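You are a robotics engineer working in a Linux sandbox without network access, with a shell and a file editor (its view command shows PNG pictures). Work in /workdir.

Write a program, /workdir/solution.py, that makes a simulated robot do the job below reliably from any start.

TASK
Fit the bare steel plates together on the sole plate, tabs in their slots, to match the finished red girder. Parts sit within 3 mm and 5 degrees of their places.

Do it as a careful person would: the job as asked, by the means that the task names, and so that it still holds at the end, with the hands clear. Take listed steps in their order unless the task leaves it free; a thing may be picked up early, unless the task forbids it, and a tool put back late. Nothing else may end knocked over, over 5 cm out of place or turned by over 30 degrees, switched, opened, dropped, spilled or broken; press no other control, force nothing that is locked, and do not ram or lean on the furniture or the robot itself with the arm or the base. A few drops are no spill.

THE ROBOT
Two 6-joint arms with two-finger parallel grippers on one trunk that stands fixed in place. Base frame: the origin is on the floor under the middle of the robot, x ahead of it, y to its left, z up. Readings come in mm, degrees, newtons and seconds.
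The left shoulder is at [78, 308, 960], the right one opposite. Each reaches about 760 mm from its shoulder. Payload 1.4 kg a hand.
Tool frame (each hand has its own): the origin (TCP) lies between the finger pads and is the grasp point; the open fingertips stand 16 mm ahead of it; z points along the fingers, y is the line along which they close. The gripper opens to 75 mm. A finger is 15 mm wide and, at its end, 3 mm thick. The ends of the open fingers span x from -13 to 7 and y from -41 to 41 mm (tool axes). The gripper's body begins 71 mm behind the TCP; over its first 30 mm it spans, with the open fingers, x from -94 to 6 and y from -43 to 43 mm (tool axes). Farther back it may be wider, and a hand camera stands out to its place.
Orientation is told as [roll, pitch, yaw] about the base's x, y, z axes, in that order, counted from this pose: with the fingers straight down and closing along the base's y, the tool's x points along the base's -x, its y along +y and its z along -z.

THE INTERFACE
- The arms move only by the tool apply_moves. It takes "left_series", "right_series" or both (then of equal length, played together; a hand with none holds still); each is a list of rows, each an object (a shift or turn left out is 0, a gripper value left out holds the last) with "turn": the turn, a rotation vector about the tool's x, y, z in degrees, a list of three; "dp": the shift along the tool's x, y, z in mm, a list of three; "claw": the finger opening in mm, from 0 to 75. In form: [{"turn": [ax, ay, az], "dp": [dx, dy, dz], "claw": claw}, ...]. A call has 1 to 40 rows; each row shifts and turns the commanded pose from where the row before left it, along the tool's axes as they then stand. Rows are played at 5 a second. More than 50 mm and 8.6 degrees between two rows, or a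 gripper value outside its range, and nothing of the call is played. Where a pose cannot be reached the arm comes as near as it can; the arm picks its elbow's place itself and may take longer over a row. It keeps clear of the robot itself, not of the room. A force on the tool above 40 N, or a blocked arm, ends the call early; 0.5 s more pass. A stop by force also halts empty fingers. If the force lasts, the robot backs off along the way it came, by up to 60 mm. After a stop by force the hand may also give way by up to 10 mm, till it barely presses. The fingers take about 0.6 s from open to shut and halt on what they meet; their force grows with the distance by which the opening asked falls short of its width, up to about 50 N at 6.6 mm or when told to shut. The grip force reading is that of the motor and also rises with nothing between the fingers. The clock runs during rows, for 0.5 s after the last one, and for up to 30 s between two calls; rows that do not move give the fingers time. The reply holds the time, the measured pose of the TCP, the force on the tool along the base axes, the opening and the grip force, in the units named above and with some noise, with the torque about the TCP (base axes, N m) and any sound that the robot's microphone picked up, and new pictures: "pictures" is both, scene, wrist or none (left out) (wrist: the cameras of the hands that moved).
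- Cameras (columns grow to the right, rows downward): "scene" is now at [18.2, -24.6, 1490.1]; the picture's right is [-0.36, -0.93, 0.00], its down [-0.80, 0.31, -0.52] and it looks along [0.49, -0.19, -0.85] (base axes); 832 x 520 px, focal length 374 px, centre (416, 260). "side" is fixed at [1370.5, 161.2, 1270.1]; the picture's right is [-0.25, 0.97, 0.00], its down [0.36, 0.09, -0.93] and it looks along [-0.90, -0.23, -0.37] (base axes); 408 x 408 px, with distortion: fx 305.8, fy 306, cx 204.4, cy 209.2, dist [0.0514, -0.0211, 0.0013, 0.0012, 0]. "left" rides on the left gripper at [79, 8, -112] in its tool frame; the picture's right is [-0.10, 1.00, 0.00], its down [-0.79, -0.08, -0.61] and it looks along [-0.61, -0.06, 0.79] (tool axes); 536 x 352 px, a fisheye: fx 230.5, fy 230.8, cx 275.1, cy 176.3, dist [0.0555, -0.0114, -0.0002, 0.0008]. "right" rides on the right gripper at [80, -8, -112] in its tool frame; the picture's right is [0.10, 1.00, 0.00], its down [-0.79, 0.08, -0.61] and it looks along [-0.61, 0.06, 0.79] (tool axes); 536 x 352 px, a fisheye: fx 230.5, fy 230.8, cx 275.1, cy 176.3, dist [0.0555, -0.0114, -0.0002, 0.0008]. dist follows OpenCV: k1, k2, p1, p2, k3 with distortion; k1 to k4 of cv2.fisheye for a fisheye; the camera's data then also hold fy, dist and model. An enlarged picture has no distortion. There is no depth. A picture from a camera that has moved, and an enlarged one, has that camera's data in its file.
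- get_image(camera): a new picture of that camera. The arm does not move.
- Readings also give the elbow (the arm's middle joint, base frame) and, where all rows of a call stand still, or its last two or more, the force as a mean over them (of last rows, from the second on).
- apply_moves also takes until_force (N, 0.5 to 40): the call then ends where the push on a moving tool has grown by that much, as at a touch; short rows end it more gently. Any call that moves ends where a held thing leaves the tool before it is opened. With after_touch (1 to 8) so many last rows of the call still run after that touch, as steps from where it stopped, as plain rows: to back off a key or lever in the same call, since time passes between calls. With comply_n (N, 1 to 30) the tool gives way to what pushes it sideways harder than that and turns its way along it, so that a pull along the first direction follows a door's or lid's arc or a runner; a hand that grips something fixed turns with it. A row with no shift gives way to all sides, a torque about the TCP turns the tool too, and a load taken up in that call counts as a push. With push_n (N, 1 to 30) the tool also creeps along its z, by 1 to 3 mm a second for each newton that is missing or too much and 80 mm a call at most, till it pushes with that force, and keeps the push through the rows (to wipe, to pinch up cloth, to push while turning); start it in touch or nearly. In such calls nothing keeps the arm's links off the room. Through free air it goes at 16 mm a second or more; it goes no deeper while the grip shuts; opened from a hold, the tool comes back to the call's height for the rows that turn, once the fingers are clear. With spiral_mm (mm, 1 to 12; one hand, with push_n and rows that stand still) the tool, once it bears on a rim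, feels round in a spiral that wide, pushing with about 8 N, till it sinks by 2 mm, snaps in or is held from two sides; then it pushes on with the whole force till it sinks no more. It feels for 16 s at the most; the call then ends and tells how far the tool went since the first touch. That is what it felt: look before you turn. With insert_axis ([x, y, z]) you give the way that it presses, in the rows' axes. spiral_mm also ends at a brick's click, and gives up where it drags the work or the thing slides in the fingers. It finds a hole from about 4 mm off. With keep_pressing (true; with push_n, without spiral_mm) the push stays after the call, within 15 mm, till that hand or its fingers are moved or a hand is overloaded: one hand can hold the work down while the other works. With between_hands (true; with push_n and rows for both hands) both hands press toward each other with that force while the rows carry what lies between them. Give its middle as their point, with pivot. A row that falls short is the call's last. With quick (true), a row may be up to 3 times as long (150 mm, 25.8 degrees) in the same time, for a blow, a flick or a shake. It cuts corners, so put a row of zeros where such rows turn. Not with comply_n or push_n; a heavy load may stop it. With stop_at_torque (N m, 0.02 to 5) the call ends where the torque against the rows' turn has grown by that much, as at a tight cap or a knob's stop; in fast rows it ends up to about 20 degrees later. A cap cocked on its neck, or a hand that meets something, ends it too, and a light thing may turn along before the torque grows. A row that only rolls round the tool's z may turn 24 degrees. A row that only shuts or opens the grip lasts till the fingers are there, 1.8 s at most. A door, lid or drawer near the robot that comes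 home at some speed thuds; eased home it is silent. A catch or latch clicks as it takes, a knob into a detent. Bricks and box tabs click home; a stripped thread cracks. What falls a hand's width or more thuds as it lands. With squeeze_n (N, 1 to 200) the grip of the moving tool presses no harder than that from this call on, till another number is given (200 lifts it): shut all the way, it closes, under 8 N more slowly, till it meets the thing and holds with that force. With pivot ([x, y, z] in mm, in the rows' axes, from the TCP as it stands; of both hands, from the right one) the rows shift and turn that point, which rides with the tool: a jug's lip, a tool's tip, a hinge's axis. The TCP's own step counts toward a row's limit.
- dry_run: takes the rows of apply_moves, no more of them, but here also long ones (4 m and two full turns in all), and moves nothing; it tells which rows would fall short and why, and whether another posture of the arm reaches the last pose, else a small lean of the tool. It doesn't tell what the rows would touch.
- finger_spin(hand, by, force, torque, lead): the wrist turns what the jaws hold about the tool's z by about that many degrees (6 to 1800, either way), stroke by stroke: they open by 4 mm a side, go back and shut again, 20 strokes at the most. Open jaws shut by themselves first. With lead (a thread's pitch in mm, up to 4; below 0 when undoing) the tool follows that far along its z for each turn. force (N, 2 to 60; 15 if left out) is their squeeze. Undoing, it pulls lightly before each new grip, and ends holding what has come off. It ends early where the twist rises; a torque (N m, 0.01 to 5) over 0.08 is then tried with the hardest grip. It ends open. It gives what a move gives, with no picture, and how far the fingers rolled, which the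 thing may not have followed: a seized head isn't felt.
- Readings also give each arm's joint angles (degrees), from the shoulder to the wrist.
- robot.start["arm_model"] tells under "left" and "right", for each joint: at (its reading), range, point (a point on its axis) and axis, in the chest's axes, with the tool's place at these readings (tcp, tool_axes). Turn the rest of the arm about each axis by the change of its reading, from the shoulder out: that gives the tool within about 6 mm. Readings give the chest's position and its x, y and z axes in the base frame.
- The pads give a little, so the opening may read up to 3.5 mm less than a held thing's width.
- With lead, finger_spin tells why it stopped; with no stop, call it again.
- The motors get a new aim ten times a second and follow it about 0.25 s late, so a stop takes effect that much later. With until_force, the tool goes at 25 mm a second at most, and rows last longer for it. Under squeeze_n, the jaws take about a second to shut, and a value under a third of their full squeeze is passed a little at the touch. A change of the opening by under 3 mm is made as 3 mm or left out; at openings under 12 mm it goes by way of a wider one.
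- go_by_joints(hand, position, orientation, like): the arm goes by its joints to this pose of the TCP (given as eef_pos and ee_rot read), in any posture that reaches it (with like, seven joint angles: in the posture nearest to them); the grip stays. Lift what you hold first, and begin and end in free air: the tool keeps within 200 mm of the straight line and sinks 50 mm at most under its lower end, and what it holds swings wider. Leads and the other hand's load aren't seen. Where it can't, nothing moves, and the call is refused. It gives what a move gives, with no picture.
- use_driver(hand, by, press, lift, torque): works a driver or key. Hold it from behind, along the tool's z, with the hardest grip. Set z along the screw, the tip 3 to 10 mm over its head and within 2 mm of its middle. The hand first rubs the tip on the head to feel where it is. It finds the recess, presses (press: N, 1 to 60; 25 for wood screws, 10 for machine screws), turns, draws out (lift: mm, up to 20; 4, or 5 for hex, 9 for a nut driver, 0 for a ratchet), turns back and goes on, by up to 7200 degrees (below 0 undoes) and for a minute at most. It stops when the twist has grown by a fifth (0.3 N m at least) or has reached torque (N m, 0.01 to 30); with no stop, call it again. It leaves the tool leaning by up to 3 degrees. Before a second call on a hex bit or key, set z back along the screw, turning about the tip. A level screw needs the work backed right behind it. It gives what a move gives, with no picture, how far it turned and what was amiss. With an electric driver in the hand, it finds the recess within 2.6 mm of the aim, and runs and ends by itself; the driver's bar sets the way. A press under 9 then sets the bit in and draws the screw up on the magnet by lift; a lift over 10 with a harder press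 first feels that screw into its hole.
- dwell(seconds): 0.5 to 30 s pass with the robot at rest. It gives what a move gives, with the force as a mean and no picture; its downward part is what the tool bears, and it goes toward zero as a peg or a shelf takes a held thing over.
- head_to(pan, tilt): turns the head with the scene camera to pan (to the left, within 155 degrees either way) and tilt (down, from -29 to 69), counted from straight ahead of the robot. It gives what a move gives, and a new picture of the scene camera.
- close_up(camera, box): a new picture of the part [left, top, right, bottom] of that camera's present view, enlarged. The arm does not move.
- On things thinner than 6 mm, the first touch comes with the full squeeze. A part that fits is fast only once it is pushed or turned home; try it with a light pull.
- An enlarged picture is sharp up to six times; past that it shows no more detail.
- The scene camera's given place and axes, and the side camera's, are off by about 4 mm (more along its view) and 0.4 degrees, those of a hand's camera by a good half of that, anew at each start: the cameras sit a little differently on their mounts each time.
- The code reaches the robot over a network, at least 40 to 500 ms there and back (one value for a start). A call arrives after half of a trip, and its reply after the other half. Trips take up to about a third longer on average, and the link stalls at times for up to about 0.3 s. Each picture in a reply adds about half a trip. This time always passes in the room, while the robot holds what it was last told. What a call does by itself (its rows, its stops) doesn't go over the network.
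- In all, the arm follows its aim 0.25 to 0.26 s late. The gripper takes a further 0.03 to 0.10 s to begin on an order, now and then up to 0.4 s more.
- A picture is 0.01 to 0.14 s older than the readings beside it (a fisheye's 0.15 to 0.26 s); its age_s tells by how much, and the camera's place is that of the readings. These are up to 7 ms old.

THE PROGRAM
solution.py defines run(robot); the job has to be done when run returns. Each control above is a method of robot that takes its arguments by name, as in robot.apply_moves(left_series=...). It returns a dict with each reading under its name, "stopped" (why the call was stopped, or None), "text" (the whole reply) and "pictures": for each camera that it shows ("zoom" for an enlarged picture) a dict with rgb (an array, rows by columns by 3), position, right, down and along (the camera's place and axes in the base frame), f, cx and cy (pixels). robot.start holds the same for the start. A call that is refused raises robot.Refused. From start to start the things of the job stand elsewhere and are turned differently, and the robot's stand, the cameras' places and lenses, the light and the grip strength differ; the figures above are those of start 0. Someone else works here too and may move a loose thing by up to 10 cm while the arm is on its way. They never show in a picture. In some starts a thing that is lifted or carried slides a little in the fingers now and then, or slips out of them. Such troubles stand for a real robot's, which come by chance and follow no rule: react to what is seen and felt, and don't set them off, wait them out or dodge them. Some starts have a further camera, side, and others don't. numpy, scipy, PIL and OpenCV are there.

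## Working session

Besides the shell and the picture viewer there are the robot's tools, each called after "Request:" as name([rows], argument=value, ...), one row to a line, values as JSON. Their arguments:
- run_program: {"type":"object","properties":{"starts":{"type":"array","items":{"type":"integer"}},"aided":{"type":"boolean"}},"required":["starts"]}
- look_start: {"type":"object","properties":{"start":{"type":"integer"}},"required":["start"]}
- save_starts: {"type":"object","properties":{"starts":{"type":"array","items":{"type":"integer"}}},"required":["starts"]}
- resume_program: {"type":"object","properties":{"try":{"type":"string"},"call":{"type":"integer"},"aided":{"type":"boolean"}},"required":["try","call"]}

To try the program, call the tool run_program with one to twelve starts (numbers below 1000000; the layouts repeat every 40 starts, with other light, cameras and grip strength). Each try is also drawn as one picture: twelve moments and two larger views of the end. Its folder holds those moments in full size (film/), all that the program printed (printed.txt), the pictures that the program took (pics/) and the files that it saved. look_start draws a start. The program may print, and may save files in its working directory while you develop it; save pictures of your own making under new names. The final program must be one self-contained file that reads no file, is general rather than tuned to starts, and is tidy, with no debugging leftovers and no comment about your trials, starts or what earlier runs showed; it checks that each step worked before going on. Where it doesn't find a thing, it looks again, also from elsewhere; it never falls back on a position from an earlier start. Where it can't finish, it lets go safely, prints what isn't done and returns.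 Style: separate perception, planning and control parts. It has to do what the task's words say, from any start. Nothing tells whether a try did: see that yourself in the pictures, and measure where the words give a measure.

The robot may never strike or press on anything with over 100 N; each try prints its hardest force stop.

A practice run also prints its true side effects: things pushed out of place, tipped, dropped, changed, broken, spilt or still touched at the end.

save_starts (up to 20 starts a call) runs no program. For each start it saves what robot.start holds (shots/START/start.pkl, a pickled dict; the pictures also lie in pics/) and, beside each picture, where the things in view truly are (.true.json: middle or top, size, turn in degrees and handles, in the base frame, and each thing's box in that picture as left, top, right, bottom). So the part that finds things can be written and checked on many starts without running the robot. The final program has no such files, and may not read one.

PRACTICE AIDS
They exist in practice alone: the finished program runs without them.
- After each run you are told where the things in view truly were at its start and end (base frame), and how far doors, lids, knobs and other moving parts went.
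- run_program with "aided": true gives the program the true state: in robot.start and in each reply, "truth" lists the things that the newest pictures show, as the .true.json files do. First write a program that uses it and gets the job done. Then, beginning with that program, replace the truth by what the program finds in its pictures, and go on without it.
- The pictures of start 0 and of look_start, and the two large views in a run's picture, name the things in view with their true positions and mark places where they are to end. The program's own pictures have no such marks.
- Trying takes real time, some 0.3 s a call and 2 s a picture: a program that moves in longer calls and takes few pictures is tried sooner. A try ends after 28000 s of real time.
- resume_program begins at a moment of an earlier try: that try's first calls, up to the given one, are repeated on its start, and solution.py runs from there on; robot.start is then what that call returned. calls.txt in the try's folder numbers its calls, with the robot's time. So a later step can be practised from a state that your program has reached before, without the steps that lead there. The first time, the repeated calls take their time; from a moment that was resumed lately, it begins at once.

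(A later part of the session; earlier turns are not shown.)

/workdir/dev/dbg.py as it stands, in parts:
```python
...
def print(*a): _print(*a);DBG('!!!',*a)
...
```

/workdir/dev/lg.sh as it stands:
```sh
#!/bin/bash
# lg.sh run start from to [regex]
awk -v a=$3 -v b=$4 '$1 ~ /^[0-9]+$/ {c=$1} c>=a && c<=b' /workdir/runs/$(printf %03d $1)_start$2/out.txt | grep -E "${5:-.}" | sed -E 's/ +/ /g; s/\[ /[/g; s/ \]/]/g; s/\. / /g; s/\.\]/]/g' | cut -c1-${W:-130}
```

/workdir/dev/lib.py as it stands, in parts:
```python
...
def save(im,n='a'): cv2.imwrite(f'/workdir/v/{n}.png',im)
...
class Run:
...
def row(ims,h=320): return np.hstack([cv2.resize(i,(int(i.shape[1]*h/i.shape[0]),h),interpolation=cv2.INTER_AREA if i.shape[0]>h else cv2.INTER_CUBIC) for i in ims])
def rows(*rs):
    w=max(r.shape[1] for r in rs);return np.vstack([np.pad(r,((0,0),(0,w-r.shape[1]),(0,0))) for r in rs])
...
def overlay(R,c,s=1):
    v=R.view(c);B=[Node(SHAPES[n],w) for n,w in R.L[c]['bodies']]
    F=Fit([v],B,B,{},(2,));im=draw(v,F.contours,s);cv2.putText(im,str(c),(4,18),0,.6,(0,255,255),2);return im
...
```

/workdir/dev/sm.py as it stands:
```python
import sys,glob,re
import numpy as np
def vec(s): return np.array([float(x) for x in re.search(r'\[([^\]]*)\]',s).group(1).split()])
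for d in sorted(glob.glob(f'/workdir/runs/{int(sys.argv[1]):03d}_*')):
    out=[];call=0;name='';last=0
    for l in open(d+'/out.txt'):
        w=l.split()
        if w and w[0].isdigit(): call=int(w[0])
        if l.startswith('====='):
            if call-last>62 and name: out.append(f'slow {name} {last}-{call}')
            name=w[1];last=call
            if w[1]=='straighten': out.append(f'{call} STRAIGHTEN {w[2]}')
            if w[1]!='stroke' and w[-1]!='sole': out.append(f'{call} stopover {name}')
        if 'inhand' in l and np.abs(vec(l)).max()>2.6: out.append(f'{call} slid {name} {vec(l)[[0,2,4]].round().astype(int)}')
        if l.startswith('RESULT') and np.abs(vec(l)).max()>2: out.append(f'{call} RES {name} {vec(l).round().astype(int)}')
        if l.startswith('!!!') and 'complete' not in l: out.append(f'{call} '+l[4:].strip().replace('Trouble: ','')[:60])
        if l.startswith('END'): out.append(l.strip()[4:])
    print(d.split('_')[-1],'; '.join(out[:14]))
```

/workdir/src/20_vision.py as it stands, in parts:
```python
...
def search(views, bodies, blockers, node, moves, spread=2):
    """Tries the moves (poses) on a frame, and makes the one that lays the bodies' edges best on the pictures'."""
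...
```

Request:
run_program(starts=[20,29,32,33,34,35,37,38,39,48])

```text
start 20: the program ran to its end; ended at 798 s after 471 calls; force stops 0; side effects: none; picture: runs/023_start20/film.png
truly, at the start (base frame, mm): sole plate middle [596.0, -11.0, 745.0], turned 114.0 degrees; slotted web middle [650.0, -290.0, 787.0], turned -90.0 degrees; stiffener middle [550.0, 350.0, 780.0], turned 0.0 degrees; stiffener middle [550.0, 300.0, 780.0], turned 0.0 degrees; stiffener middle [550.0, 200.0, 780.0], turned 0.0 degrees; girder end plate middle [550.0, 400.0, 793.0], turned 0.0 degrees; girder end plate middle [550.0, 250.0, 793.0], turned 0.0 degrees; flange plate middle [435.0, 20.0, 765.0], turned -90.0 degrees; purlin cleat middle [500.0, -265.0, 777.0], turned 0.0 degrees; purlin cleat middle [500.0, -315.0, 777.0], turned 0.0 degrees; slotted gusset middle [500.0, -215.0, 771.0], turned 0.0 degrees; slotted gusset middle [500.0, -365.0, 771.0], turned 0.0 degrees
truly, at the end (base frame, mm): sole plate middle [549.0, -25.0, 745.0], turned 84.0 degrees; slotted web middle [549.0, -25.0, 780.0], turned -96.0 degrees; stiffener middle [543.0, -85.0, 782.0], turned -6.0 degrees; stiffener middle [556.0, 34.0, 782.0], turned -6.0 degrees; stiffener middle [549.0, -25.0, 782.0], turned -6.0 degrees; girder end plate middle [561.0, 89.0, 786.0], turned -6.0 degrees; girder end plate middle [537.0, -138.0, 786.0], turned -6.0 degrees; flange plate middle [549.0, -26.0, 817.0], turned -96.0 degrees; purlin cleat middle [557.0, 54.0, 843.0], turned -6.0 degrees; purlin cleat middle [540.0, -105.0, 843.0], turned -6.0 degrees; slotted gusset middle [555.0, 34.0, 843.0], turned 84.0 degrees; slotted gusset middle [542.0, -85.0, 843.0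], turned -96.0 degrees
The girder is complete.

start 29: the program ran to its end; ended at 941 s after 437 calls; force stops 0; side effects: none; picture: runs/023_start29/film.png
truly, at the start (base frame, mm): sole plate middle [530.0, -90.0, 745.0], turned -66.0 degrees; slotted web middle [550.0, -390.0, 787.0], turned -90.0 degrees; stiffener middle [450.0, 250.0, 780.0], turned 0.0 degrees; stiffener middle [450.0, 200.0, 780.0], turned 0.0 degrees; stiffener middle [450.0, 100.0, 780.0], turned 0.0 degrees; girder end plate middle [450.0, 300.0, 793.0], turned 0.0 degrees; girder end plate middle [450.0, 150.0, 793.0], turned 0.0 degrees; flange plate middle [336.0, -80.0, 765.0], turned -88.0 degrees; purlin cleat middle [400.0, -365.0, 777.0], turned 0.0 degrees; purlin cleat middle [400.0, -415.0, 777.0], turned 0.0 degrees; slotted gusset middle [400.0, -315.0, 771.0], turned 0.0 degrees; slotted gusset middle [400.0, -465.0, 771.0], turned 0.0 degrees
truly, at the end (base frame, mm): sole plate middle [511.0, -86.0, 745.0], turned -78.0 degrees; slotted web middle [511.0, -87.0, 780.0], turned 102.0 degrees; stiffener middle [510.0, -86.0, 782.0], turned 12.0 degrees; stiffener middle [498.0, -28.0, 782.0], turned 12.0 degrees; stiffener middle [523.0, -146.0, 782.0], turned 12.0 degrees; girder end plate middle [487.0, 25.0, 786.0], turned 12.0 degrees; girder end plate middle [534.0, -198.0, 786.0], turned 12.0 degrees; flange plate middle [510.0, -87.0, 817.0], turned 102.0 degrees; purlin cleat middle [527.0, -165.0, 843.0], turned 12.0 degrees; purlin cleat middle [493.0, -9.0, 843.0], turned 12.0 degrees; slotted gusset middle [497.0, -28.0, 843.0], turned 102.0 degrees; slotted gusset middle [523.0, -146.0, 843.0], turned -78.0 degrees
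The girder is complete.

start 32: the program ran to its end; ended at 856 s after 477 calls; force stops 0; side effects: none; picture: runs/023_start32/film.png
truly, at the start (base frame, mm): sole plate middle [610.0, -98.0, 745.0], turned -101.0 degrees; slotted web middle [650.0, -390.0, 787.0], turned -90.0 degrees; stiffener middle [550.0, 250.0, 780.0], turned 0.0 degrees; stiffener middle [550.0, 200.0, 780.0], turned 0.0 degrees; stiffener middle [550.0, 100.0, 780.0], turned 0.0 degrees; girder end plate middle [550.0, 300.0, 793.0], turned 0.0 degrees; girder end plate middle [550.0, 150.0, 793.0], turned 0.0 degrees; flange plate middle [440.0, -75.0, 765.0], turned -89.0 degrees; purlin cleat middle [500.0, -365.0, 777.0], turned 0.0 degrees; purlin cleat middle [500.0, -415.0, 777.0], turned 0.0 degrees; slotted gusset middle [500.0, -315.0, 771.0], turned 0.0 degrees; slotted gusset middle [500.0, -465.0, 771.0], turned 0.0 degrees
truly, at the end (base frame, mm): sole plate middle [582.0, -131.0, 745.0], turned -107.0 degrees; slotted web middle [582.0, -131.0, 780.0], turned -107.0 degrees; stiffener middle [581.0, -131.0, 782.0], turned -17.0 degrees; stiffener middle [599.0, -73.0, 782.0], turned -17.0 degrees; stiffener middle [564.0, -189.0, 782.0], turned -17.0 degrees; girder end plate middle [615.0, -22.0, 786.0], turned -17.0 degrees; girder end plate middle [549.0, -240.0, 786.0], turned -17.0 degrees; flange plate middle [582.0, -131.0, 817.0], turned -107.0 degrees; purlin cleat middle [605.0, -55.0, 843.0], turned -17.0 degrees; purlin cleat middle [558.0, -208.0, 843.0], turned -17.0 degrees; slotted gusset middle [564.0, -189.0, 843.0], turned -107.0 degrees; slotted gusset middle [599.0, -74.0, 843.0], turned 72.0 degrees
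The girder is complete.

start 33: the program ran to its end; ended at 898 s after 450 calls; force stops 0; side effects: none; picture: runs/023_start33/film.png
truly, at the start (base frame, mm): sole plate middle [555.0, 0.0, 745.0], turned 108.0 degrees; slotted web middle [600.0, -290.0, 787.0], turned -90.0 degrees; stiffener middle [500.0, 350.0, 780.0], turned 0.0 degrees; stiffener middle [500.0, 300.0, 780.0], turned 0.0 degrees; stiffener middle [500.0, 200.0, 780.0], turned 0.0 degrees; girder end plate middle [500.0, 400.0, 793.0], turned 0.0 degrees; girder end plate middle [500.0, 250.0, 793.0], turned 0.0 degrees; flange plate middle [385.0, 20.0, 765.0], turned -90.0 degrees; purlin cleat middle [450.0, -265.0, 777.0], turned 0.0 degrees; purlin cleat middle [450.0, -315.0, 777.0], turned 0.0 degrees; slotted gusset middle [450.0, -215.0, 771.0], turned 0.0 degrees; slotted gusset middle [450.0, -365.0, 771.0], turned 0.0 degrees
truly, at the end (base frame, mm): sole plate middle [524.0, -21.0, 745.0], turned 90.0 degrees; slotted web middle [523.0, -21.0, 780.0], turned -90.0 degrees; stiffener middle [523.0, 39.0, 782.0], turned 0.0 degrees; stiffener middle [523.0, -21.0, 782.0], turned 0.0 degrees; stiffener middle [523.0, -81.0, 782.0], turned -1.0 degrees; girder end plate middle [524.0, 93.0, 786.0], turned 0.0 degrees; girder end plate middle [523.0, -135.0, 786.0], turned -1.0 degrees; flange plate middle [523.0, -20.0, 817.0], turned -90.0 degrees; purlin cleat middle [523.0, 60.0, 843.0], turned 0.0 degrees; purlin cleat middle [522.0, -101.0, 843.0], turned 0.0 degrees; slotted gusset middle [522.0, 40.0, 843.0], turned 90.0 degrees; slotted gusset middle [522.0, -81.0, 843.0], turned -90.0 degrees
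The girder is complete.

start 34: the program ran to its end; ended at 795 s after 446 calls; force stops 0; side effects: none; picture: runs/023_start34/film.png
truly, at the start (base frame, mm): sole plate middle [540.0, -121.0, 745.0], turned 108.0 degrees; slotted web middle [600.0, -390.0, 787.0], turned -90.0 degrees; stiffener middle [500.0, 250.0, 780.0], turned 0.0 degrees; stiffener middle [500.0, 200.0, 780.0], turned 0.0 degrees; stiffener middle [500.0, 100.0, 780.0], turned 0.0 degrees; girder end plate middle [500.0, 300.0, 793.0], turned 0.0 degrees; girder end plate middle [500.0, 150.0, 793.0], turned 0.0 degrees; flange plate middle [385.0, -80.0, 765.0], turned -90.0 degrees; purlin cleat middle [450.0, -365.0, 777.0], turned 0.0 degrees; purlin cleat middle [450.0, -415.0, 777.0], turned 0.0 degrees; slotted gusset middle [450.0, -315.0, 771.0], turned 0.0 degrees; slotted gusset middle [450.0, -465.0, 771.0], turned 0.0 degrees
truly, at the end (base frame, mm): sole plate middle [515.0, -136.0, 745.0], turned 92.0 degrees; slotted web middle [514.0, -136.0, 780.0], turned -88.0 degrees; stiffener middle [514.0, -136.0, 782.0], turned 2.0 degrees; stiffener middle [512.0, -75.0, 782.0], turned 2.0 degrees; stiffener middle [516.0, -196.0, 782.0], turned 2.0 degrees; girder end plate middle [511.0, -22.0, 786.0], turned 2.0 degrees; girder end plate middle [518.0, -250.0, 786.0], turned 2.0 degrees; flange plate middle [514.0, -136.0, 817.0], turned -88.0 degrees; purlin cleat middle [516.0, -216.0, 843.0], turned 2.0 degrees; purlin cleat middle [511.0, -56.0, 843.0], turned 2.0 degrees; slotted gusset middle [512.0, -76.0, 843.0], turned 92.0 degrees; slotted gusset middle [516.0, -196.0, 843.0], turned -89.0 degrees
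The girder is complete.

start 35: the program ran to its end; ended at 871 s after 453 calls; force stops 0; side effects: none; picture: runs/023_start35/film.png
truly, at the start (base frame, mm): sole plate middle [519.0, -89.0, 745.0], turned -89.0 degrees; slotted web middle [500.0, -390.0, 787.0], turned -90.0 degrees; stiffener middle [400.0, 250.0, 780.0], turned 0.0 degrees; stiffener middle [400.0, 200.0, 780.0], turned 0.0 degrees; stiffener middle [400.0, 100.0, 780.0], turned 0.0 degrees; girder end plate middle [400.0, 300.0, 793.0], turned 0.0 degrees; girder end plate middle [400.0, 150.0, 793.0], turned 0.0 degrees; flange plate middle [285.0, -80.0, 765.0], turned -90.0 degrees; purlin cleat middle [350.0, -365.0, 777.0], turned 0.0 degrees; purlin cleat middle [350.0, -415.0, 777.0], turned 0.0 degrees; slotted gusset middle [350.0, -315.0, 771.0], turned 0.0 degrees; slotted gusset middle [350.0, -465.0, 771.0], turned 0.0 degrees; finished girder middle [700.0, -100.0, 806.0], turned -102.0 degrees
truly, at the end (base frame, mm): sole plate middle [519.0, -89.0, 745.0], turned -89.0 degrees; slotted web middle [518.0, -89.0, 780.0], turned 91.0 degrees; stiffener middle [518.0, -89.0, 782.0], turned 1.0 degrees; stiffener middle [517.0, -29.0, 782.0], turned 0.0 degrees; stiffener middle [519.0, -149.0, 782.0], turned 2.0 degrees; girder end plate middle [516.0, 25.0, 786.0], turned 1.0 degrees; girder end plate middle [521.0, -203.0, 786.0], turned 1.0 degrees; flange plate middle [518.0, -89.0, 817.0], turned 91.0 degrees; purlin cleat middle [519.0, -169.0, 843.0], turned 1.0 degrees; purlin cleat middle [517.0, -10.0, 843.0], turned 1.0 degrees; slotted gusset middle [519.0, -150.0, 843.0], turned -89.0 degrees; slotted gusset middle [517.0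, -29.0, 843.0], turned 91.0 degrees
Trouble: stopped in row 9 (right hand): the held thing left the tool; the commanded pose is now the measured one.
The girder is complete.

start 37: the program ran to its end; ended at 1192 s after 605 calls; force stops 0; side effects: none; picture: runs/023_start37/film.png
truly, at the start (base frame, mm): sole plate middle [614.0, -8.0, 745.0], turned -153.0 degrees; slotted web middle [650.0, -340.0, 787.0], turned -90.0 degrees; stiffener middle [550.0, 300.0, 780.0], turned 0.0 degrees; stiffener middle [550.0, 250.0, 780.0], turned 0.0 degrees; stiffener middle [550.0, 150.0, 780.0], turned 0.0 degrees; girder end plate middle [550.0, 350.0, 793.0], turned 0.0 degrees; girder end plate middle [550.0, 200.0, 793.0], turned 0.0 degrees; flange plate middle [435.0, -30.0, 765.0], turned -90.0 degrees; purlin cleat middle [500.0, -315.0, 777.0], turned 0.0 degrees; purlin cleat middle [500.0, -365.0, 777.0], turned 0.0 degrees; slotted gusset middle [500.0, -265.0, 771.0], turned 0.0 degrees; slotted gusset middle [500.0, -415.0, 771.0], turned 0.0 degrees
truly, at the end (base frame, mm): sole plate middle [536.0, -15.0, 745.0], turned -89.0 degrees; slotted web middle [536.0, -15.0, 780.0], turned -89.0 degrees; stiffener middle [534.0, 45.0, 782.0], turned 1.0 degrees; stiffener middle [535.0, -15.0, 782.0], turned 1.0 degrees; stiffener middle [536.0, -75.0, 782.0], turned 1.0 degrees; girder end plate middle [533.0, 99.0, 786.0], turned 1.0 degrees; girder end plate middle [538.0, -129.0, 786.0], turned 1.0 degrees; flange plate middle [535.0, -15.0, 817.0], turned -89.0 degrees; purlin cleat middle [533.0, 64.0, 843.0], turned 1.0 degrees; purlin cleat middle [536.0, -96.0, 843.0], turned 1.0 degrees; slotted gusset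 middle [533.0, 44.0, 843.0], turned 91.0 degrees; slotted gusset middle [536.0, -76.0, 843.0], turned -89.0 degrees
Trouble: the gusset does not go into its slots.
The girder is complete.

start 38: the program ran to its end; ended at 1066 s after 496 calls; force stops 0; side effects: none; picture: runs/023_start38/film.png
truly, at the start (base frame, mm): sole plate middle [596.0, -119.0, 745.0], turned 105.0 degrees; slotted web middle [650.0, -390.0, 787.0], turned -90.0 degrees; stiffener middle [550.0, 250.0, 780.0], turned 0.0 degrees; stiffener middle [550.0, 200.0, 780.0], turned 0.0 degrees; stiffener middle [550.0, 100.0, 780.0], turned 0.0 degrees; girder end plate middle [550.0, 300.0, 793.0], turned 0.0 degrees; girder end plate middle [550.0, 150.0, 793.0], turned 0.0 degrees; flange plate middle [435.0, -80.0, 765.0], turned -90.0 degrees; purlin cleat middle [500.0, -365.0, 777.0], turned 0.0 degrees; purlin cleat middle [500.0, -415.0, 777.0], turned 0.0 degrees; slotted gusset middle [500.0, -315.0, 771.0], turned 0.0 degrees; slotted gusset middle [500.0, -465.0, 771.0], turned 0.0 degrees
truly, at the end (base frame, mm): sole plate middle [546.0, -107.0, 745.0], turned 77.0 degrees; slotted web middle [545.0, -107.0, 780.0], turned -103.0 degrees; stiffener middle [545.0, -107.0, 782.0], turned -13.0 degrees; stiffener middle [559.0, -49.0, 782.0], turned -13.0 degrees; stiffener middle [532.0, -165.0, 782.0], turned -13.0 degrees; girder end plate middle [572.0, 4.0, 786.0], turned -13.0 degrees; girder end plate middle [520.0, -218.0, 786.0], turned -13.0 degrees; flange plate middle [545.0, -107.0, 817.0], turned -103.0 degrees; purlin cleat middle [564.0, -29.0, 843.0], turned -13.0 degrees; purlin cleat middle [527.0, -185.0, 843.0],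 turned -13.0 degrees; slotted gusset middle [531.0, -165.0, 843.0], turned -103.0 degrees; slotted gusset middle [559.0, -49.0, 843.0], turned 76.0 degrees
The girder is complete.

start 39: the program ran to its end; ended at 872 s after 436 calls; force stops 0; side effects: none; picture: runs/023_start39/film.png
truly, at the start (base frame, mm): sole plate middle [411.0, 30.0, 745.0], turned -72.0 degrees; slotted web middle [500.0, -290.0, 787.0], turned -90.0 degrees; stiffener middle [400.0, 350.0, 780.0], turned 0.0 degrees; stiffener middle [400.0, 300.0, 780.0], turned 0.0 degrees; stiffener middle [400.0, 200.0, 780.0], turned 0.0 degrees; girder end plate middle [400.0, 400.0, 793.0], turned 0.0 degrees; girder end plate middle [400.0, 250.0, 793.0], turned 0.0 degrees; flange plate middle [293.0, 19.0, 765.0], turned -91.0 degrees; purlin cleat middle [350.0, -265.0, 777.0], turned 0.0 degrees; purlin cleat middle [350.0, -315.0, 777.0], turned 0.0 degrees; slotted gusset middle [350.0, -215.0, 771.0], turned 0.0 degrees; slotted gusset middle [350.0, -365.0, 771.0], turned 0.0 degrees
truly, at the end (base frame, mm): sole plate middle [411.0, 30.0, 745.0], turned -72.0 degrees; slotted web middle [410.0, 30.0, 780.0], turned 108.0 degrees; stiffener middle [391.0, 87.0, 782.0], turned 19.0 degrees; stiffener middle [429.0, -27.0, 782.0], turned 18.0 degrees; stiffener middle [410.0, 29.0, 782.0], turned 18.0 degrees; girder end plate middle [446.0, -79.0, 786.0], turned 18.0 degrees; girder end plate middle [375.0, 138.0, 786.0], turned 18.0 degrees; flange plate middle [410.0, 30.0, 817.0], turned -72.0 degrees; purlin cleat middle [386.0, 106.0, 843.0], turned 18.0 degrees; purlin cleat middle [435.0, -47.0, 843.0], turned 18.0 degrees; slotted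 gusset middle [392.0, 87.0, 843.0], turned 108.0 degrees; slotted gusset middle [429.0, -28.0, 843.0], turned -72.0 degrees
The girder is complete.

start 48: the program ran to its end; ended at 984 s after 580 calls; force stops 0; side effects: none; picture: runs/023_start48/film.png
truly, at the start (base frame, mm): sole plate middle [594.0, 123.0, 745.0], turned -92.0 degrees; slotted web middle [550.0, -240.0, 787.0], turned -90.0 degrees; stiffener middle [450.0, 400.0, 780.0], turned 0.0 degrees; stiffener middle [450.0, 350.0, 780.0], turned 0.0 degrees; stiffener middle [450.0, 250.0, 780.0], turned 0.0 degrees; girder end plate middle [450.0, 450.0, 793.0], turned 0.0 degrees; girder end plate middle [450.0, 300.0, 793.0], turned 0.0 degrees; flange plate middle [335.0, 70.0, 765.0], turned -90.0 degrees; purlin cleat middle [400.0, -215.0, 777.0], turned 0.0 degrees; purlin cleat middle [400.0, -265.0, 777.0], turned 0.0 degrees; slotted gusset middle [400.0, -165.0, 771.0], turned 0.0 degrees; slotted gusset middle [400.0, -315.0, 771.0], turned 0.0 degrees
truly, at the end (base frame, mm): sole plate middle [444.0, 20.0, 745.0], turned -102.0 degrees; slotted web middle [444.0, 20.0, 780.0], turned -102.0 degrees; stiffener middle [444.0, 20.0, 782.0], turned -12.0 degrees; stiffener middle [432.0, -39.0, 782.0], turned -11.0 degrees; stiffener middle [456.0, 79.0, 782.0], turned -11.0 degrees; girder end plate middle [450.0, 450.0, 793.0], turned 0.0 degrees; girder end plate middle [315.0, 271.0, 743.0], turned -106.0 degrees; flange plate middle [444.0, 20.0, 817.0], turned -102.0 degrees; purlin cleat middle [400.0, -215.0, 777.0], turned 0.0 degrees; purlin cleat middle [400.0, -265.0, 777.0], turned 0.0 degrees; slotted gusset middle [400.0, -165.0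, 771.0], turned 0.0 degrees; slotted gusset middle [400.0, -315.0, 771.0], turned 0.0 degrees
Trouble: the end plate does not go into its slots.
Trouble: the end plate does not go into its slots.
Trouble: the end plate does not go into its slots.
Trouble: stopped in row 13 (left hand): the held thing left the tool; the commanded pose is now the measured one.
Trouble: the end plate is not clearly seen in the fingers.
Stopping: a step failed too often.
Not properly fitted: end plate, end plate, cleat, gusset, cleat, gusset.
```

```bash
cd /workdir; cp -r src src_023; python3 dev/sm.py 23 | cut -c1-420; W=150 bash dev/lg.sh 23 48 250 999 '^ck|=====|inhand|!!!|seen|hunt|hand-over|DROP' | head -50
```

```text
start20 147 slid stiffener [-2 -2  3]; 369 slid gusset [ 1 -4  0]; real 1677 cpu 228 MB 289
start29 124 slid stiffener [ -1 -14   2]; 128 slid stiffener [ -8 -20   0]; real 1804 cpu 240 MB 273
start32 real 1757 cpu 260 MB 271
start33 real 1714 cpu 238 MB 282
start34 real 1637 cpu 225 MB 298
start35 220 slid end [-8 -5  7]; 287 slid cleat [-2 -2  4]; 339 slid gusset [ 0 -3  1]; 402 stopped in row 9 (right hand): the held thing left the tool;; 429 slid gusset [ 3 -3 -3]; real 1807 cpu 273 MB 286
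start37 560 the gusset does not go into its slots.; slow gusset 467-569; real 2229 cpu 285 MB 318
start38 299 slid end [-5 -2  4]; 425 stopover gusset; 441 slid gusset [ 2 -6 -3]; real 1959 cpu 256 MB 271
start39 real 1728 cpu 243 MB 270
start48 88 slid web [-3 -6  3]; 337 the end plate does not go into its slots.; slow end 247-346; 427 the end plate does not go into its slots.; slow end 346-436; 523 the end plate does not go into its slots.; slow end 436-532; 533 stopped in row 13 (left hand): the held thing left the tool;; 548 stopover end; 561 slid end [0 0 0]; 565 slid end [ 1 -1 -1]; 565 stopover end; 569 slid end [ 0 -1  0]; 569 the end plate i
 seen 0.6320447136062338
 inhand [-0.3 0.2 0.5 0.1 0.2 0.2] [[0.51, 0.64, 0.7]]
 inhand [0.4 -1.6 0.7 -0.1 -1.5 -1.8] [[0.45, 0.61, 0.74], [0.45, 0.61, 0.74], [0.45, 0.61, 0.74], [0.68, 0.72, 0.22], [0.67, 0.8, 0.46]]
 inhand [-0.2 0.1 -0.7 0.1 1 -0] [[0.64, 0.63, 0.67]]
 inhand [0 0.1 0.1 0.1 -0.2 -0] [[0.69, 0.64, 0.68]]
 inhand [0.1 -0.1 0 -0.1 -0 -0] [[0.68, 0.66, 0.69]]
 inhand [-0 0.1 0.1 0.2 -0.1 -0.1] [[0.65, 0.65, 0.67]]
!!! Trouble: the end plate does not go into its slots.
ck 337 take_stock
ck 346 complete 6
===== end plate left [-50.4 0 63.4 -0.4 -39.6 2.4] 6.0 sole
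 inhand [-2.5 0.1 -1.8 -0.4 2.5 0.6] [[0.59, 0.67, 0.63]]
 inhand [-0.1 -0.1 0.1 0.1 -0.2 -0.3] [[0.69, 0.64, 0.69]]
 inhand [0 -0.1 0.1 0.1 -0.1 -0.2] [[0.66, 0.68, 0.68]]
 inhand [0 -0 -0.1 -0 0 0] [[0.66, 0.69, 0.68]]
 inhand [0.2 0 0.2 0 -0.1 0] [[0.68, 0.67, 0.69]]
!!! Trouble: the end plate does not go into its slots.
ck 427 take_stock
ck 436 complete 6
===== end plate left [-50.5 0 62.9 -0.4 -41.8 2.4] 6.0 sole
 inhand [-0.2 0.2 -0.4 -0.1 0.3 0.4] [[0.61, 0.67, 0.62]]
 inhand [-0.1 -0.1 -0 -0.2 -0 0] [[0.66, 0.61, 0.68]]
 inhand [0 -0.1 0.2 0.3 -0.2 -0.4] [[0.65, 0.66, 0.69]]
 inhand [0 -0 -0 -0.1 -0 0] [[0.66, 0.67, 0.68]]
 inhand [-0.1 0.2 0.3 -0.3 0 0.5] [[0.63, 0.58, 0.69]]
!!! Trouble: the end plate does not go into its slots.
ck 523 take_stock
ck 532 complete 6
===== end plate left [-50.2 -0.1 62.8 0.1 -41.8 1.6] 6.0 sole
!!! Trouble: stopped in row 13 (left hand): the held thing left the tool; the commanded pose is now the measured one.
ck 533 take_stock
 hunt end plate 3 228 0.89 [316 270 747 90] 228 0.89 [316 270 747 90] 227 0.89 [316 270 747 90]
ck 548 complete 6
 hand-over cost 10.468208396085892 [4.9 1001.7]
===== end plate left [28 -14 5.8 0 75 -90] 20 hand
 seen 0.8370092042358975
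 inhand [-0.1 -0.6 -0.1 -17.6 -0 -1.6] [[0.4, 0.56, 0.11], [0.85, 0.78, 0.76]]
 inhand [1.2 -0.5 -0.9 -14.9 -0.8 0.5] [[0.17, 0.19, 0.13], [0.25, 0.24, 0.43], [0.16, 0.07, 0.39], [0.24, 0.2, 0.26], [0.18, 0.1, 0.19]]
 hand-over cost 6.290707936015059 [0 1000]
===== end plate left [27.2 -13.8 -2.3 -179 72.6 91.9] 20 hand
 inhand [-0 0.8 -1.1 -11.6 -0.2 0.7] [[0.21, 0.19, 0.11], [0.2, 0.17, 0.32], [0.19, 0.1, 0.37], [0.29, 0.22, 0.11], [0.25, 0.2, 0.15]]
!!! Trouble: the end plate is not clearly seen in the fingers.
!!! Stopping: a step failed too often.
ck 570 leave
!!! Not properly fitted: end plate, end plate, cleat, gusset, cleat, gusset.
```

```bash
cd /workdir; W=140 bash dev/lg.sh 23 48 247 296 | awk '!(/ look /&&$1==p){print} {if(/ look /)p=$1; else p=""}' | head -90
```

```text
247 watch [383, 135, 456, 186] [0.2 0.3 0.6 -0 -0 0] 0.69 1111
 refit flange plate [0 0 0 0 0 0] 0.74 0.73 0.73
RESULT flange plate [0.3 0.2 0.1 0.2 0 -0]
ck 247 complete 6
===== end plate left [-51.3 0 63.3 0 -40 0] 6.0 sole
248 l [437.7 3.7 865 0.2 -9.9 -101.6] err [-0.5 -1 -1.1 -0.2 -0.1 0.2] F [0.4, -0.9, 0.4] w 28.1 
249 l [392.5 299.7 875.3 -0.2 -39.7 0.9] err [-1.7 -0.3 -2 -0.3 0.3 0.5] F [-0.2, 0.9, 0.8] w 28.1 
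250 look [-0 -0.3 1.8 -0.4 -0.1 0.3] [0.1 0 0 -0] 0.67 0.64 1584 924
 seen 0.6320447136062338
251 l [393.3 301.3 863.5 0.1 -39.9 -0] err [-0.4 1.1 0.2 0.1 0.1 -0.1] F [-0.4, -0.5, 0.8] w 28.1 
252 look [-0.1 -0 0.5 -0.1 -0 0.1] [0 0.1 0 -0] 0.67 0.64 1549 915
253 l [394 300.5 816 0.2 -40.1 -0] err [0.3 -0.2 0.8 0.2 -0 -0.2] F [-0.8, -0.7, 1.3] w 28.1 
254 look [0.1 0.7 0.5 -0.1 0 0.1] [0 0 0 -0] 0.67 0.63 1437 878
255 l [394.8 301.1 815.5 -0.1 -40.1 0.4] err [1.2 -0.4 0.4 -0.1 -0.1 0.2] F [0.0, 0.5, 0.9] w 6.0 
256 look [-0 -0 0.1 0 -0.1 0.1] [0 0.1 0 -0] 0.68 0.64 1432 837
 grasp dev [-0.6 -0.3 -0.3 -0.1 0.2 -0.4]
257 l [394 301.8 843.1 0.3 -40.3 0.3] err [-0.8 1 -0.5 0.3 -0.1 -0.2] F [0.8, -0.7, -4.0] w 6.0 
258 look [-0.7 -0.4 -0.4 -0.1 0.2 -0.1] [-0.1 -0.2 0 0] 0.68 0.64 1456 825
259 watch [442, 146, 491, 205] [0.7 -1.5 -0.5 -0.1 0 -0] 0.64 1303
 inhand [-0.3 0.2 0.5 0.1 0.2 0.2] [[0.51, 0.64, 0.7]]
261 l [416.7 168.3 842.7 -0.1 -40 -10.9] err [-3 -1.7 -2 -0 0.4 0.1] F [-0.8, 0.6, -3.9] w 6.0 
262 look [-0.7 -0.4 -0.2 0.2 0.2 -0.2] [0.3 -0.1 -0 0.2] 0.68 0.71 1214 536
 miss [-2.8 26.4 33.9 0.2 0.5 -0.1]
263 watch [409, 132, 468, 202] [-1.3 -0.2 -0.1 0 -0 -0.1] 0.76 910
 inhand [0.4 -1.6 0.7 -0.1 -1.5 -1.8] [[0.45, 0.61, 0.74], [0.45, 0.61, 0.74], [0.45, 0.61, 0.74], [0.68, 0.72, 0.22], [0.67, 0.8, 0.46]]
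265 l [415.4 147 823.3 -0 -39 -9.4] err [-0.3 0.1 -0 -0.2 -0 -0.2] F [-1.0, 0.4, -3.5] w 6.0 
266 look [-0.2 0.2 -0 0.1 0.1 -0.1] [-0.3 -0.1 -0 0.1] 0.70 0.71 1199 498
267 l [417.5 139.2 817.9 -0.1 -39.6 -9.1] err [3.1 -3 3 -0.2 -0.6 0] F [-0.3, 0.0, -1.0] w 6.0 
268 look [0.3 -0 0.4 -0 -0.1 0.1] [-0 0 -0 0] 0.71 0.72 1161 513
 miss [5.1 -1.8 10.5 -0.2 -0.8 0.1]
269 l [418.7 139.6 821.4 -0.1 -39.7 -8.6] err [0.4 -0.2 -0.8 0.1 0 0.2] F [-0.7, -0.1, -4.8] w 6.0 
270 l [417.6 145.6 824.5 -0.3 -39.4 -8.8] err [2.7 -0.3 1.2 -0.4 -0.5 0.5] F [1.0, -0.6, -3.8] w 6.0 
271 look [-0.4 0.1 -0.3 0 0.2 -0.1] [0 0 0 0] 0.70 0.71 1194 514
 miss [2.6 4.3 16 -0.3 -0.3 0.1]
272 watch [410, 132, 465, 196] [-1.1 -0 1 -0.1 -0 -0.1] 0.73 1072
 inhand [-0.2 0.1 -0.7 0.1 1 -0] [[0.64, 0.63, 0.67]]
274 look [-0 -0 0 0 0 -0] [0 -0 0 0] 0.70 0.71 1194 514
275 l [414.1 146.3 823.8 0.4 -39.7 -9.3] err [-0.3 -1 0.6 0.5 0.2 -0.4] F [2.0, -0.2, -4.3] w 6.0 
276 look [-0 0.2 -0.1 0 0 -0] [-0.1 -0.1 0 0] 0.69 0.70 1179 488
277 l [414.7 141.7 816.5 -0.2 -40.2 -8.9] err [1.2 -0.8 1.8 -0 -0.4 -0] F [-1.4, 0.5, 2.8] w 6.0 
278 look [-0.1 -1.4 0.7 0 -0.2 -0.1] [-0 0 0 -0] 0.70 0.70 1134 467
 miss [2.4 -1.5 9.5 -0 -0.6 -0]
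279 l [414.6 140.7 816.9 -0.5 -40.3 -8.6] err [1.6 -0.6 0.7 -0.3 -0.4 0.4] F [-1.4, -0.2, 2.1] w 6.0 
280 look [0.3 0.3 0.4 -0 -0 0.2] [0 -0 0 -0] 0.70 0.69 1136 467
 miss [2.4 -0.6 9.3 -0.3 -0.4 0.3]
281 l [414.5 141.4 817 -0.2 -40.6 -9] err [1.6 0 0.7 -0.1 -0.7 0.2] F [-0.1, -0.3, 1.6] w 6.0 
282 look [0.2 0.2 0 -0 -0 0.1] [0 0 0 -0] 0.71 0.70 1135 464
 miss [2.3 -0.1 9.2 -0.1 -0.7 -0]
283 l [414.3 141.3 817 -0.4 -40.5 -8.6] err [1.4 0.1 0.7 -0.2 -0.6 0.4] F [-0.8, -0.3, 1.5] w 6.0 
284 look [0 0.2 0 0.1 -0 -0.1] [-0 0 0 -0] 0.70 0.70 1135 464
 miss [1.9 -0.1 9.2 -0.1 -0.7 0.2]
285 l [414.4 141.8 817.3 -0.3 -40.2 -8.9] err [1.3 0.5 1 -0.2 -0.3 0.3] F [-2.1, 0.7, 3.0] w 6.0 
286 look [-0.1 -0.1 0.2 -0 -0 0] [-0 -0 0 0] 0.70 0.70 1131 459
 miss [1.4 -0.1 9.3 -0.1 -0.4 -0]
287 l [415 143.1 821.6 -0.4 -40.2 -8.5] err [1 2 0.3 -0.1 0 0.5] F [0.0, 0.2, -3.5] w 6.0 
288 l [415.4 147.1 824 -0.6 -40.2 -8.7] err [1.5 1 0.7 -0.5 -0.3 0.4] F [0.6, -0.5, -3.5] w 6.0 
289 look [-0.9 0.3 -0.7 0.1 0.3 -0.1] [-0 -0 0 0] 0.70 0.71 1180 490
 miss [0.4 5.3 14.9 -0.3 -0.1 -0.1]
290 watch [410, 132, 465, 196] [-0.1 -0 -0.1 -0 0 -0] 0.74 1075
 inhand [0 0.1 0.1 0.1 -0.2 -0] [[0.69, 0.64, 0.68]]
292 look [-0 0 0 0 0 -0] [-0 -0.1 0 0] 0.68 0.69 1176 486
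293 l [414.1 141.7 817.1 -0.2 -40.1 -8.8] err [0.5 -0.9 2.2 0 -0.4 -0] F [1.6, -0.9, -0.3] w 6.0 
294 look [-0 -1.3 0.3 0 -0.1 -0.2] [0 0 0 -0] 0.70 0.70 1128 458
 miss [1.6 -1.4 9.4 0 -0.5 -0.1]
295 l [413.7 140.7 817.2 -0.4 -40 -8.7] err [0.6 -0.5 0.8 -0.2 -0.3 0.3] F [0.9, -1.5, 0.2] w 6.0 
296 look [0.7 0.5 0.4 -0.1 -0.1 0.3] [0 -0 0 -0] 0.69 0.69 1129 458
 miss [1.6 -0.4 9.5 -0.2 -0.4 0.3]
```

```bash
cd /workdir; W=140 bash dev/lg.sh 23 48 296 523 'miss' | sed 's/ miss //' | awk '{printf "%s ", $0} NR%4==0{print ""}' | head -14; cd dev; python3 - <<'E'
from lib import *
R=Run(23,48)
save(rows(row([overlay(R,286,2)],700),row([overlay(R,290,2),overlay(R,291,2)],520)))
E
```

```text
[1.6 -0.4 9.5 -0.2 -0.4 0.3] [1.4 0.7 9.4 0.4 -0.3 0.1] [1.8 -0.1 9.4 0.1 -0.6 0.1] [1.4 0.2 9.4 0.3 -0.4 0.1] 
[-4.6 5.8 11.6 0.5 0.9 0.2] [2.7 -1.1 9.3 0.2 -0.7 -0.3] [2.6 -0.2 9.4 0.1 -0.6 0.3] [2.6 -0.1 9.3 0.2 -0.7 -0.1] 
[2.3 -0.2 9.3 0.3 -0.6 -0] [1.8 0.1 9.4 0.2 -0.4 -0] [1.6 5.1 15.3 0 -0.1 -0.3] [2.8 -2.2 9.5 -0.2 -0.6 0.1] 
[2.4 -2 9.5 -0.1 -0.6 0.2] [1.8 -2 9.4 -0.4 -0.5 0.1] [1.2 -2.1 9.4 -0.3 -0.4 0.3] [1.2 -1.4 9.1 0.3 -0.4 -0.9] 
[-4.4 27 33.3 -0.3 0.7 -0.1] [2.6 -0.6 9.2 0.1 -0.7 -0.1] [2.5 -0.5 9.3 0 -0.6 -0] [2.7 -0.3 9.3 0.2 -0.7 -0] 
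[2.2 -0 9.3 0.2 -0.6 -0.1] [2.1 -0.1 9.3 0 -0.6 0.2] [-0.1 5.9 13.2 0.1 0.2 -0.2] [2.6 -0.7 9.5 0 -0.8 0.1] 
[2.7 -0.3 9.5 -0 -0.7 0.3] [2.7 -0.1 9.5 0.1 -0.7 -0.1] [2.1 -0.3 9.5 -0.1 -0.6 0.5] [1.9 -0 9.5 0.2 -0.5 -0] 
[-0.9 5.2 14.7 0.1 0.1 0.1] [2.8 -1 9.6 0 -0.8 -0.1] [2.9 -0.6 9.7 0 -0.5 0.2] [2.7 -0 9.6 0.1 -0.6 -0] 
[2.7 -0.1 9.7 0.1 -0.5 0.1] [2.6 0.6 9.7 0 -0.6 0.1] [-1.1 4.5 13 -0 0.3 0.1] [3.8 -1 9.6 -0 -0.7 -0.3] 
[3.3 -0.9 9.6 -0 -0.6 -0.1] [3.2 -0.5 9.6 -0.1 -0.6 0] [2.9 -0.3 9.6 0.2 -0.5 -0.2] [2.1 0.1 9.6 0.2 -0.5 -0] 
[-1.4 5.8 14 0.1 0.3 -0.3] [3.4 -1.5 9.8 -0.1 -0.8 0.1] [3.4 -1.5 9.8 -0.3 -0.6 0.3] [3.1 -0.5 9.7 0 -0.6 0.1] 
[2.6 0.8 9.8 0.2 -0.6 0.3] [2.6 0.3 9.8 0.4 -0.5 0.1] [-3.4 27.4 32.6 -0.1 0.8 -0.2] [2.6 -0.8 9.3 0.1 -0.7 -0.1] 
[2.7 -0.2 9.4 0.2 -0.6 0.3] [2.6 0.1 9.3 0.3 -0.7 -0] [2.5 0.1 9.3 0.1 -0.8 0.2] [2.2 0.2 9.4 0.2 -0.6 0.1] 
[2.5 5.9 15.2 0.3 -0.4 0.1] [2.2 -1 9.4 -0.1 -0.6 -0] [2.2 -0.7 9.5 -0.3 -0.4 0.2] [2.2 -0.3 9.4 -0.1 -0.5 0] 
```

View /workdir/v/a.png

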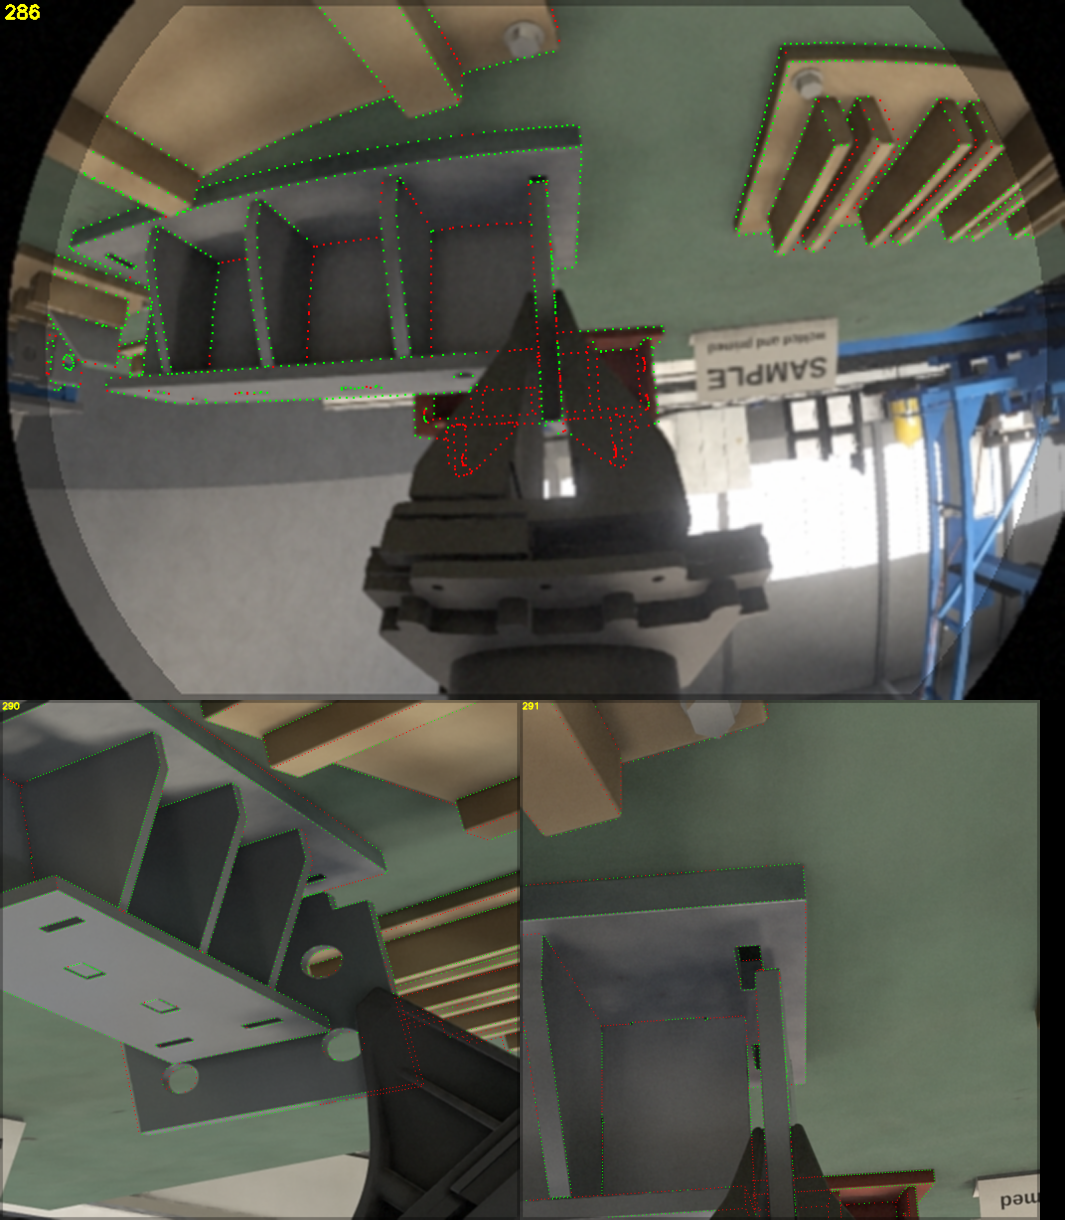

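```bash
cd /workdir; cat > dev/land.py <<'E'
import sys,glob,re
import numpy as np
from collections import defaultdict
np.set_printoptions(precision=1,suppress=True,linewidth=200)
def vec(s): return np.array([float(x) for x in re.search(r'\[([^\]]*)\]',s).group(1).split()])
M={'web':9,'stiffener':31.3,'flange':5.4,'end':9,'cleat':5.4,'gusset':19.1}
S=defaultdict(list)
for n in sys.argv[1:]:
  for d in sorted(glob.glob('/workdir/runs/%03d_start*'%int(n))):
    cur=None;call=0
    for l in open(d+'/out.txt'):
        w=l.split()
        if w and w[0].isdigit(): call=int(w[0])
        if l.startswith('====='): cur=w[1] if w[-1]=='sole' and w[1] in M else None;ms=[];c0=call
        if cur and w and w[0]=='miss': ms.append(vec(l))
        if cur and (l.startswith('RESULT') or 'does not go' in l):
            stuck=[m for m in ms if abs(m[2]-M[cur])<2.5]
            S[cur].append((len(stuck),len(ms),d[14:],c0,stuck[0][:2] if stuck else None));cur=None
for k,v in S.items():
    print(k,len(v),'stuck counts',dict(zip(*[x.tolist() for x in np.unique([a[0] for a in v],return_counts=True)])))
    for a in v:
        if a[0]>3 or a[1]>11: print('    ',*a)
E
python3 dev/land.py 17 19 23
```

```text
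web 32 stuck counts {0: 24, 1: 8}
stiffener 93 stuck counts {0: 92, 1: 1}
flange 31 stuck counts {0: 28, 1: 2, 2: 1}
end 61 stuck counts {0: 37, 1: 19, 2: 1, 3: 1, 21: 1, 25: 2}
     21 26 023_start48 247 [ 5.1 -1.8]
     25 30 023_start48 346 [ 2.6 -0.6]
     25 30 023_start48 436 [ 2.6 -0.8]
cleat 56 stuck counts {0: 33, 1: 21, 2: 2}
gusset 60 stuck counts {0: 57, 1: 3}
     0 40 017_start17 273 None
     0 16 017_start17 409 None
     0 22 017_start52 428 None
     0 20 017_start52 542 None
     0 14 019_start23 442 None
     0 14 019_start41 300 None
     0 13 023_start35 301 None
     0 14 023_start37 467 None
```

```bash
cd /workdir; W=125 bash dev/lg.sh 23 37 467 520 | grep -v ' look \|watch' | head -56;  W=125 bash dev/lg.sh 23 37 520 600 'miss|inhand|=====|RES'
```

```text
 refit cleat [0 0 0 0 0 0] 0.51 0.51 0.51
RESULT cleat [-0.4 -0.3 0.1 0.6 1 0.6]
ck 467 complete 11
===== gusset right [33 0 38 0 0 0] 6.0 sole
468 r [518 -100.3 897.7 -0.5 -20.4 1.8] err [0.2 -2.5 1.4 0 -0.2 -0.2] F [1.3, 0.2, 0.5] w 17.8 
469 r [536.7 -418.3 838.1 -0.4 -0 0.3] err [-0.1 -1.4 -0.5 0.1 -0 0.1] F [-0.9, -0.1, 0.2] w 17.8 
 seen 0.5191071731178081
471 r [534.9 -417.4 815.2 -0.4 -0.1 -1] err [-1.7 -0.9 -0.4 0.1 -0.1 -0.2] F [1.7, -0.6, -0.1] w 17.8 
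473 r [533.9 -417.2 780.5 -0.5 0.8 -1.2] err [-2.2 -0.5 -3.5 -0.1 0.8 -0.3] F [-8.1, 2.1, 0.6] w 17.8 
475 r [540.1 -417.4 785.3 -1 -0.4 -1.1] err [1.5 -0.7 -0.6 -0.3 0.1 -0.2] F [3.3, 0.2, 1.9] w 5.2 
 grasp dev [-1.5 0.7 -0.6 0.3 0.1 0.1]
477 r [536.8 -417.6 815 -0.9 -0.2 -1.2] err [-1.5 -0.8 2.7 0 -0.2 -0] F [-4.8, 0.5, -1.6] w 5.2 
 inhand [0.4 -1 -0.5 -0.2 0.4 0.2] [[0.7, 0.6, 0.58]]
481 r [526.8 -117.6 931.5 0.4 2.7 -88.5] err [2.1 1.3 -4.5 0.5 0.2 0.3] F [0.9, -1.0, -1.0] w 5.2 
 miss [13.7 -10.4 77 -0.4 3.5 0.3]
 inhand [-0.6 0.3 -0.5 0.6 -0.5 0.3] [[0.61, 0.54, 0.76]]
485 r [545.1 -112.5 921.8 1.4 3.7 -89] err [5.8 1.9 8.5 2 0.8 0.3] F [-1.7, 0.2, -1.6] w 5.2 
487 r [542.9 -112.9 912 0.2 3.2 -89.2] err [4 1.7 -1.9 0.9 0.2 0.1] F [-2.6, -0.1, -1.7] w 5.2 
489 r [544.2 -111.5 916.6 0.9 3.5 -88.8] err [5.1 2.8 3.1 1.5 0.6 0.5] F [1.9, 0.6, -0.1] w 5.2 
491 r [545.3 -111.9 913.9 0.8 3.5 -89.1] err [6.3 2.1 0.3 1.4 0.5 0.1] F [-3.0, -1.3, -2.6] w 5.2 
493 r [542.3 -110 898 0 0.2 -89] err [3.3 2.7 -0.8 0.6 0.2 0.3] F [-4.3, -1.8, -3.0] w 5.2 
 miss [-0.6 4.7 41.3 0.7 0.5 0.1]
495 r [537.5 -112.6 900.5 -0.7 0.1 -89.2] err [-1.5 -0.2 1.2 -0.1 0.1 0] F [-0.8, -0.1, -1.7] w 5.2 
496 r [535 -112.6 888.6 -1.3 -0.2 -89.3] err [-3.8 -0.2 5.9 -0.7 -0.2 -0.1] F [0.5, 0.0, 1.3] w 5.2 
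 miss [0.1 -5.1 31.7 -1 -0.4 -0]
498 r [530.9 -113.2 895.7 -2 -0.6 -89.3] err [-3.4 -0.6 2.2 -0.4 -0.3 -0] F [-0.1, -0.9, -1.1] w 5.2 
499 r [542.6 -112.8 919.5 0.8 3.3 -89.2] err [4 0.2 5.8 1.4 0.4 -0.1] F [-1.4, 0.7, -1.1] w 5.2 
 miss [-1.6 5.9 63 1.6 3.2 -0.1]
 inhand [0.2 0.2 -0.4 0.1 0.1 -0.2] [[0.71, 0.54, 0.75]]
504 r [547.3 -111 912.1 1 3.4 -88.9] err [8.8 1.8 -1.8 1.7 0.7 0.1] F [-3.9, -1.0, -4.0] w 5.2 
506 r [547 -111.8 914.4 1.1 3.4 -88.8] err [8.4 1 0.5 1.9 0.6 0.2] F [-1.2, 0.2, -2.7] w 5.2 
508 r [547.8 -110.7 918.2 1.7 3.5 -89.1] err [8.9 2.4 4.6 2.5 0.8 -0] F [-3.6, -0.7, -2.3] w 5.2 
510 r [544.9 -109.8 896.6 0.4 -0 -88.8] err [6 2.6 -2.4 1.2 0.2 0.3] F [-1.6, -0.4, -2.1] w 5.2 
 miss [-1.2 6.6 39.5 1.2 0.3 0.2]
512 r [547.5 -109 904.4 1.5 0.5 -88.8] err [8.3 3.3 5.9 2.2 0.7 0.3] F [-0.9, -0.7, -2.4] w 5.2 
513 r [534.7 -111.4 888.7 -1.4 0.1 -89.1] err [-4.1 0.8 5.6 -0.6 0.2 0] F [3.9, 1.3, 2.3] w 5.2 
 miss [0.1 -5.1 31.7 -1 0.4 -0]
515 r [531 -111.6 896.7 -2.1 0.3 -89.1] err [-3.5 0.9 3.3 -0.3 0 -0] F [0.5, -0.3, 0.2] w 5.2 
516 r [547.8 -112 920.1 1.8 3.5 -88.7] err [9 0.5 6.6 2.5 0.8 0.3] F [-2.3, -0.2, -1.8] w 5.2 
 miss [-2.8 11.7 63.5 2.9 3.4 0.2]
 inhand [-0.3 -0 0.1 -0.4 0.2 -0] [[0.63, 0.63, 0.74]]
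 miss [-2.9 0.3 44.9 0.1 0.5 0]
 miss [-0.1 -4 31.5 -0.9 0.1 0.2]
 miss [-1 4.5 57.7 1 2.4 -0.2]
 inhand [0.1 0.2 0.2 0.5 -0.3 -0] [[0.65, 0.53, 0.73]]
 miss [-3.5 9.6 53.1 2.5 1.5 -0.3]
 miss [-4.4 14.7 59.5 3.1 3.5 0.1]
 inhand [-0.2 -0.1 -0.1 -0.3 -0 0] [[0.62, 0.58, 0.75]]
 miss [-1.4 0.4 41.8 -0.1 0.2 0.2]
 miss [-0.2 -5.5 32 -1.3 0.6 0.2]
===== gusset right [34.8 -0.2 39.8 -0.5 0 -0.4] 6.0 sole
 miss [3.3 -9 81.2 1.2 3.3 0.3]
 inhand [0 -0.2 0.5 -0.1 0.1 -0.4] [[0.65, 0.63, 0.63]]
 miss [0.6 -3.4 37.8 -0.8 -0.2 0.2]
 miss [-0.6 -1.3 28.2 -0.7 -0.2 -0.3]
 miss [0.3 -0.6 15.4 -0.1 -0.6 -0]
 miss [0.3 -0.8 0.9 -0.3 -0.5 -0.2]
 inhand [0.3 -0.1 -0.9 -0.5 0.6 -0.1] [[0.67, 0.59, 0.76]]
RESULT gusset [1.6 -0.9 0.2 -0.5 0.1 -0.9]
```

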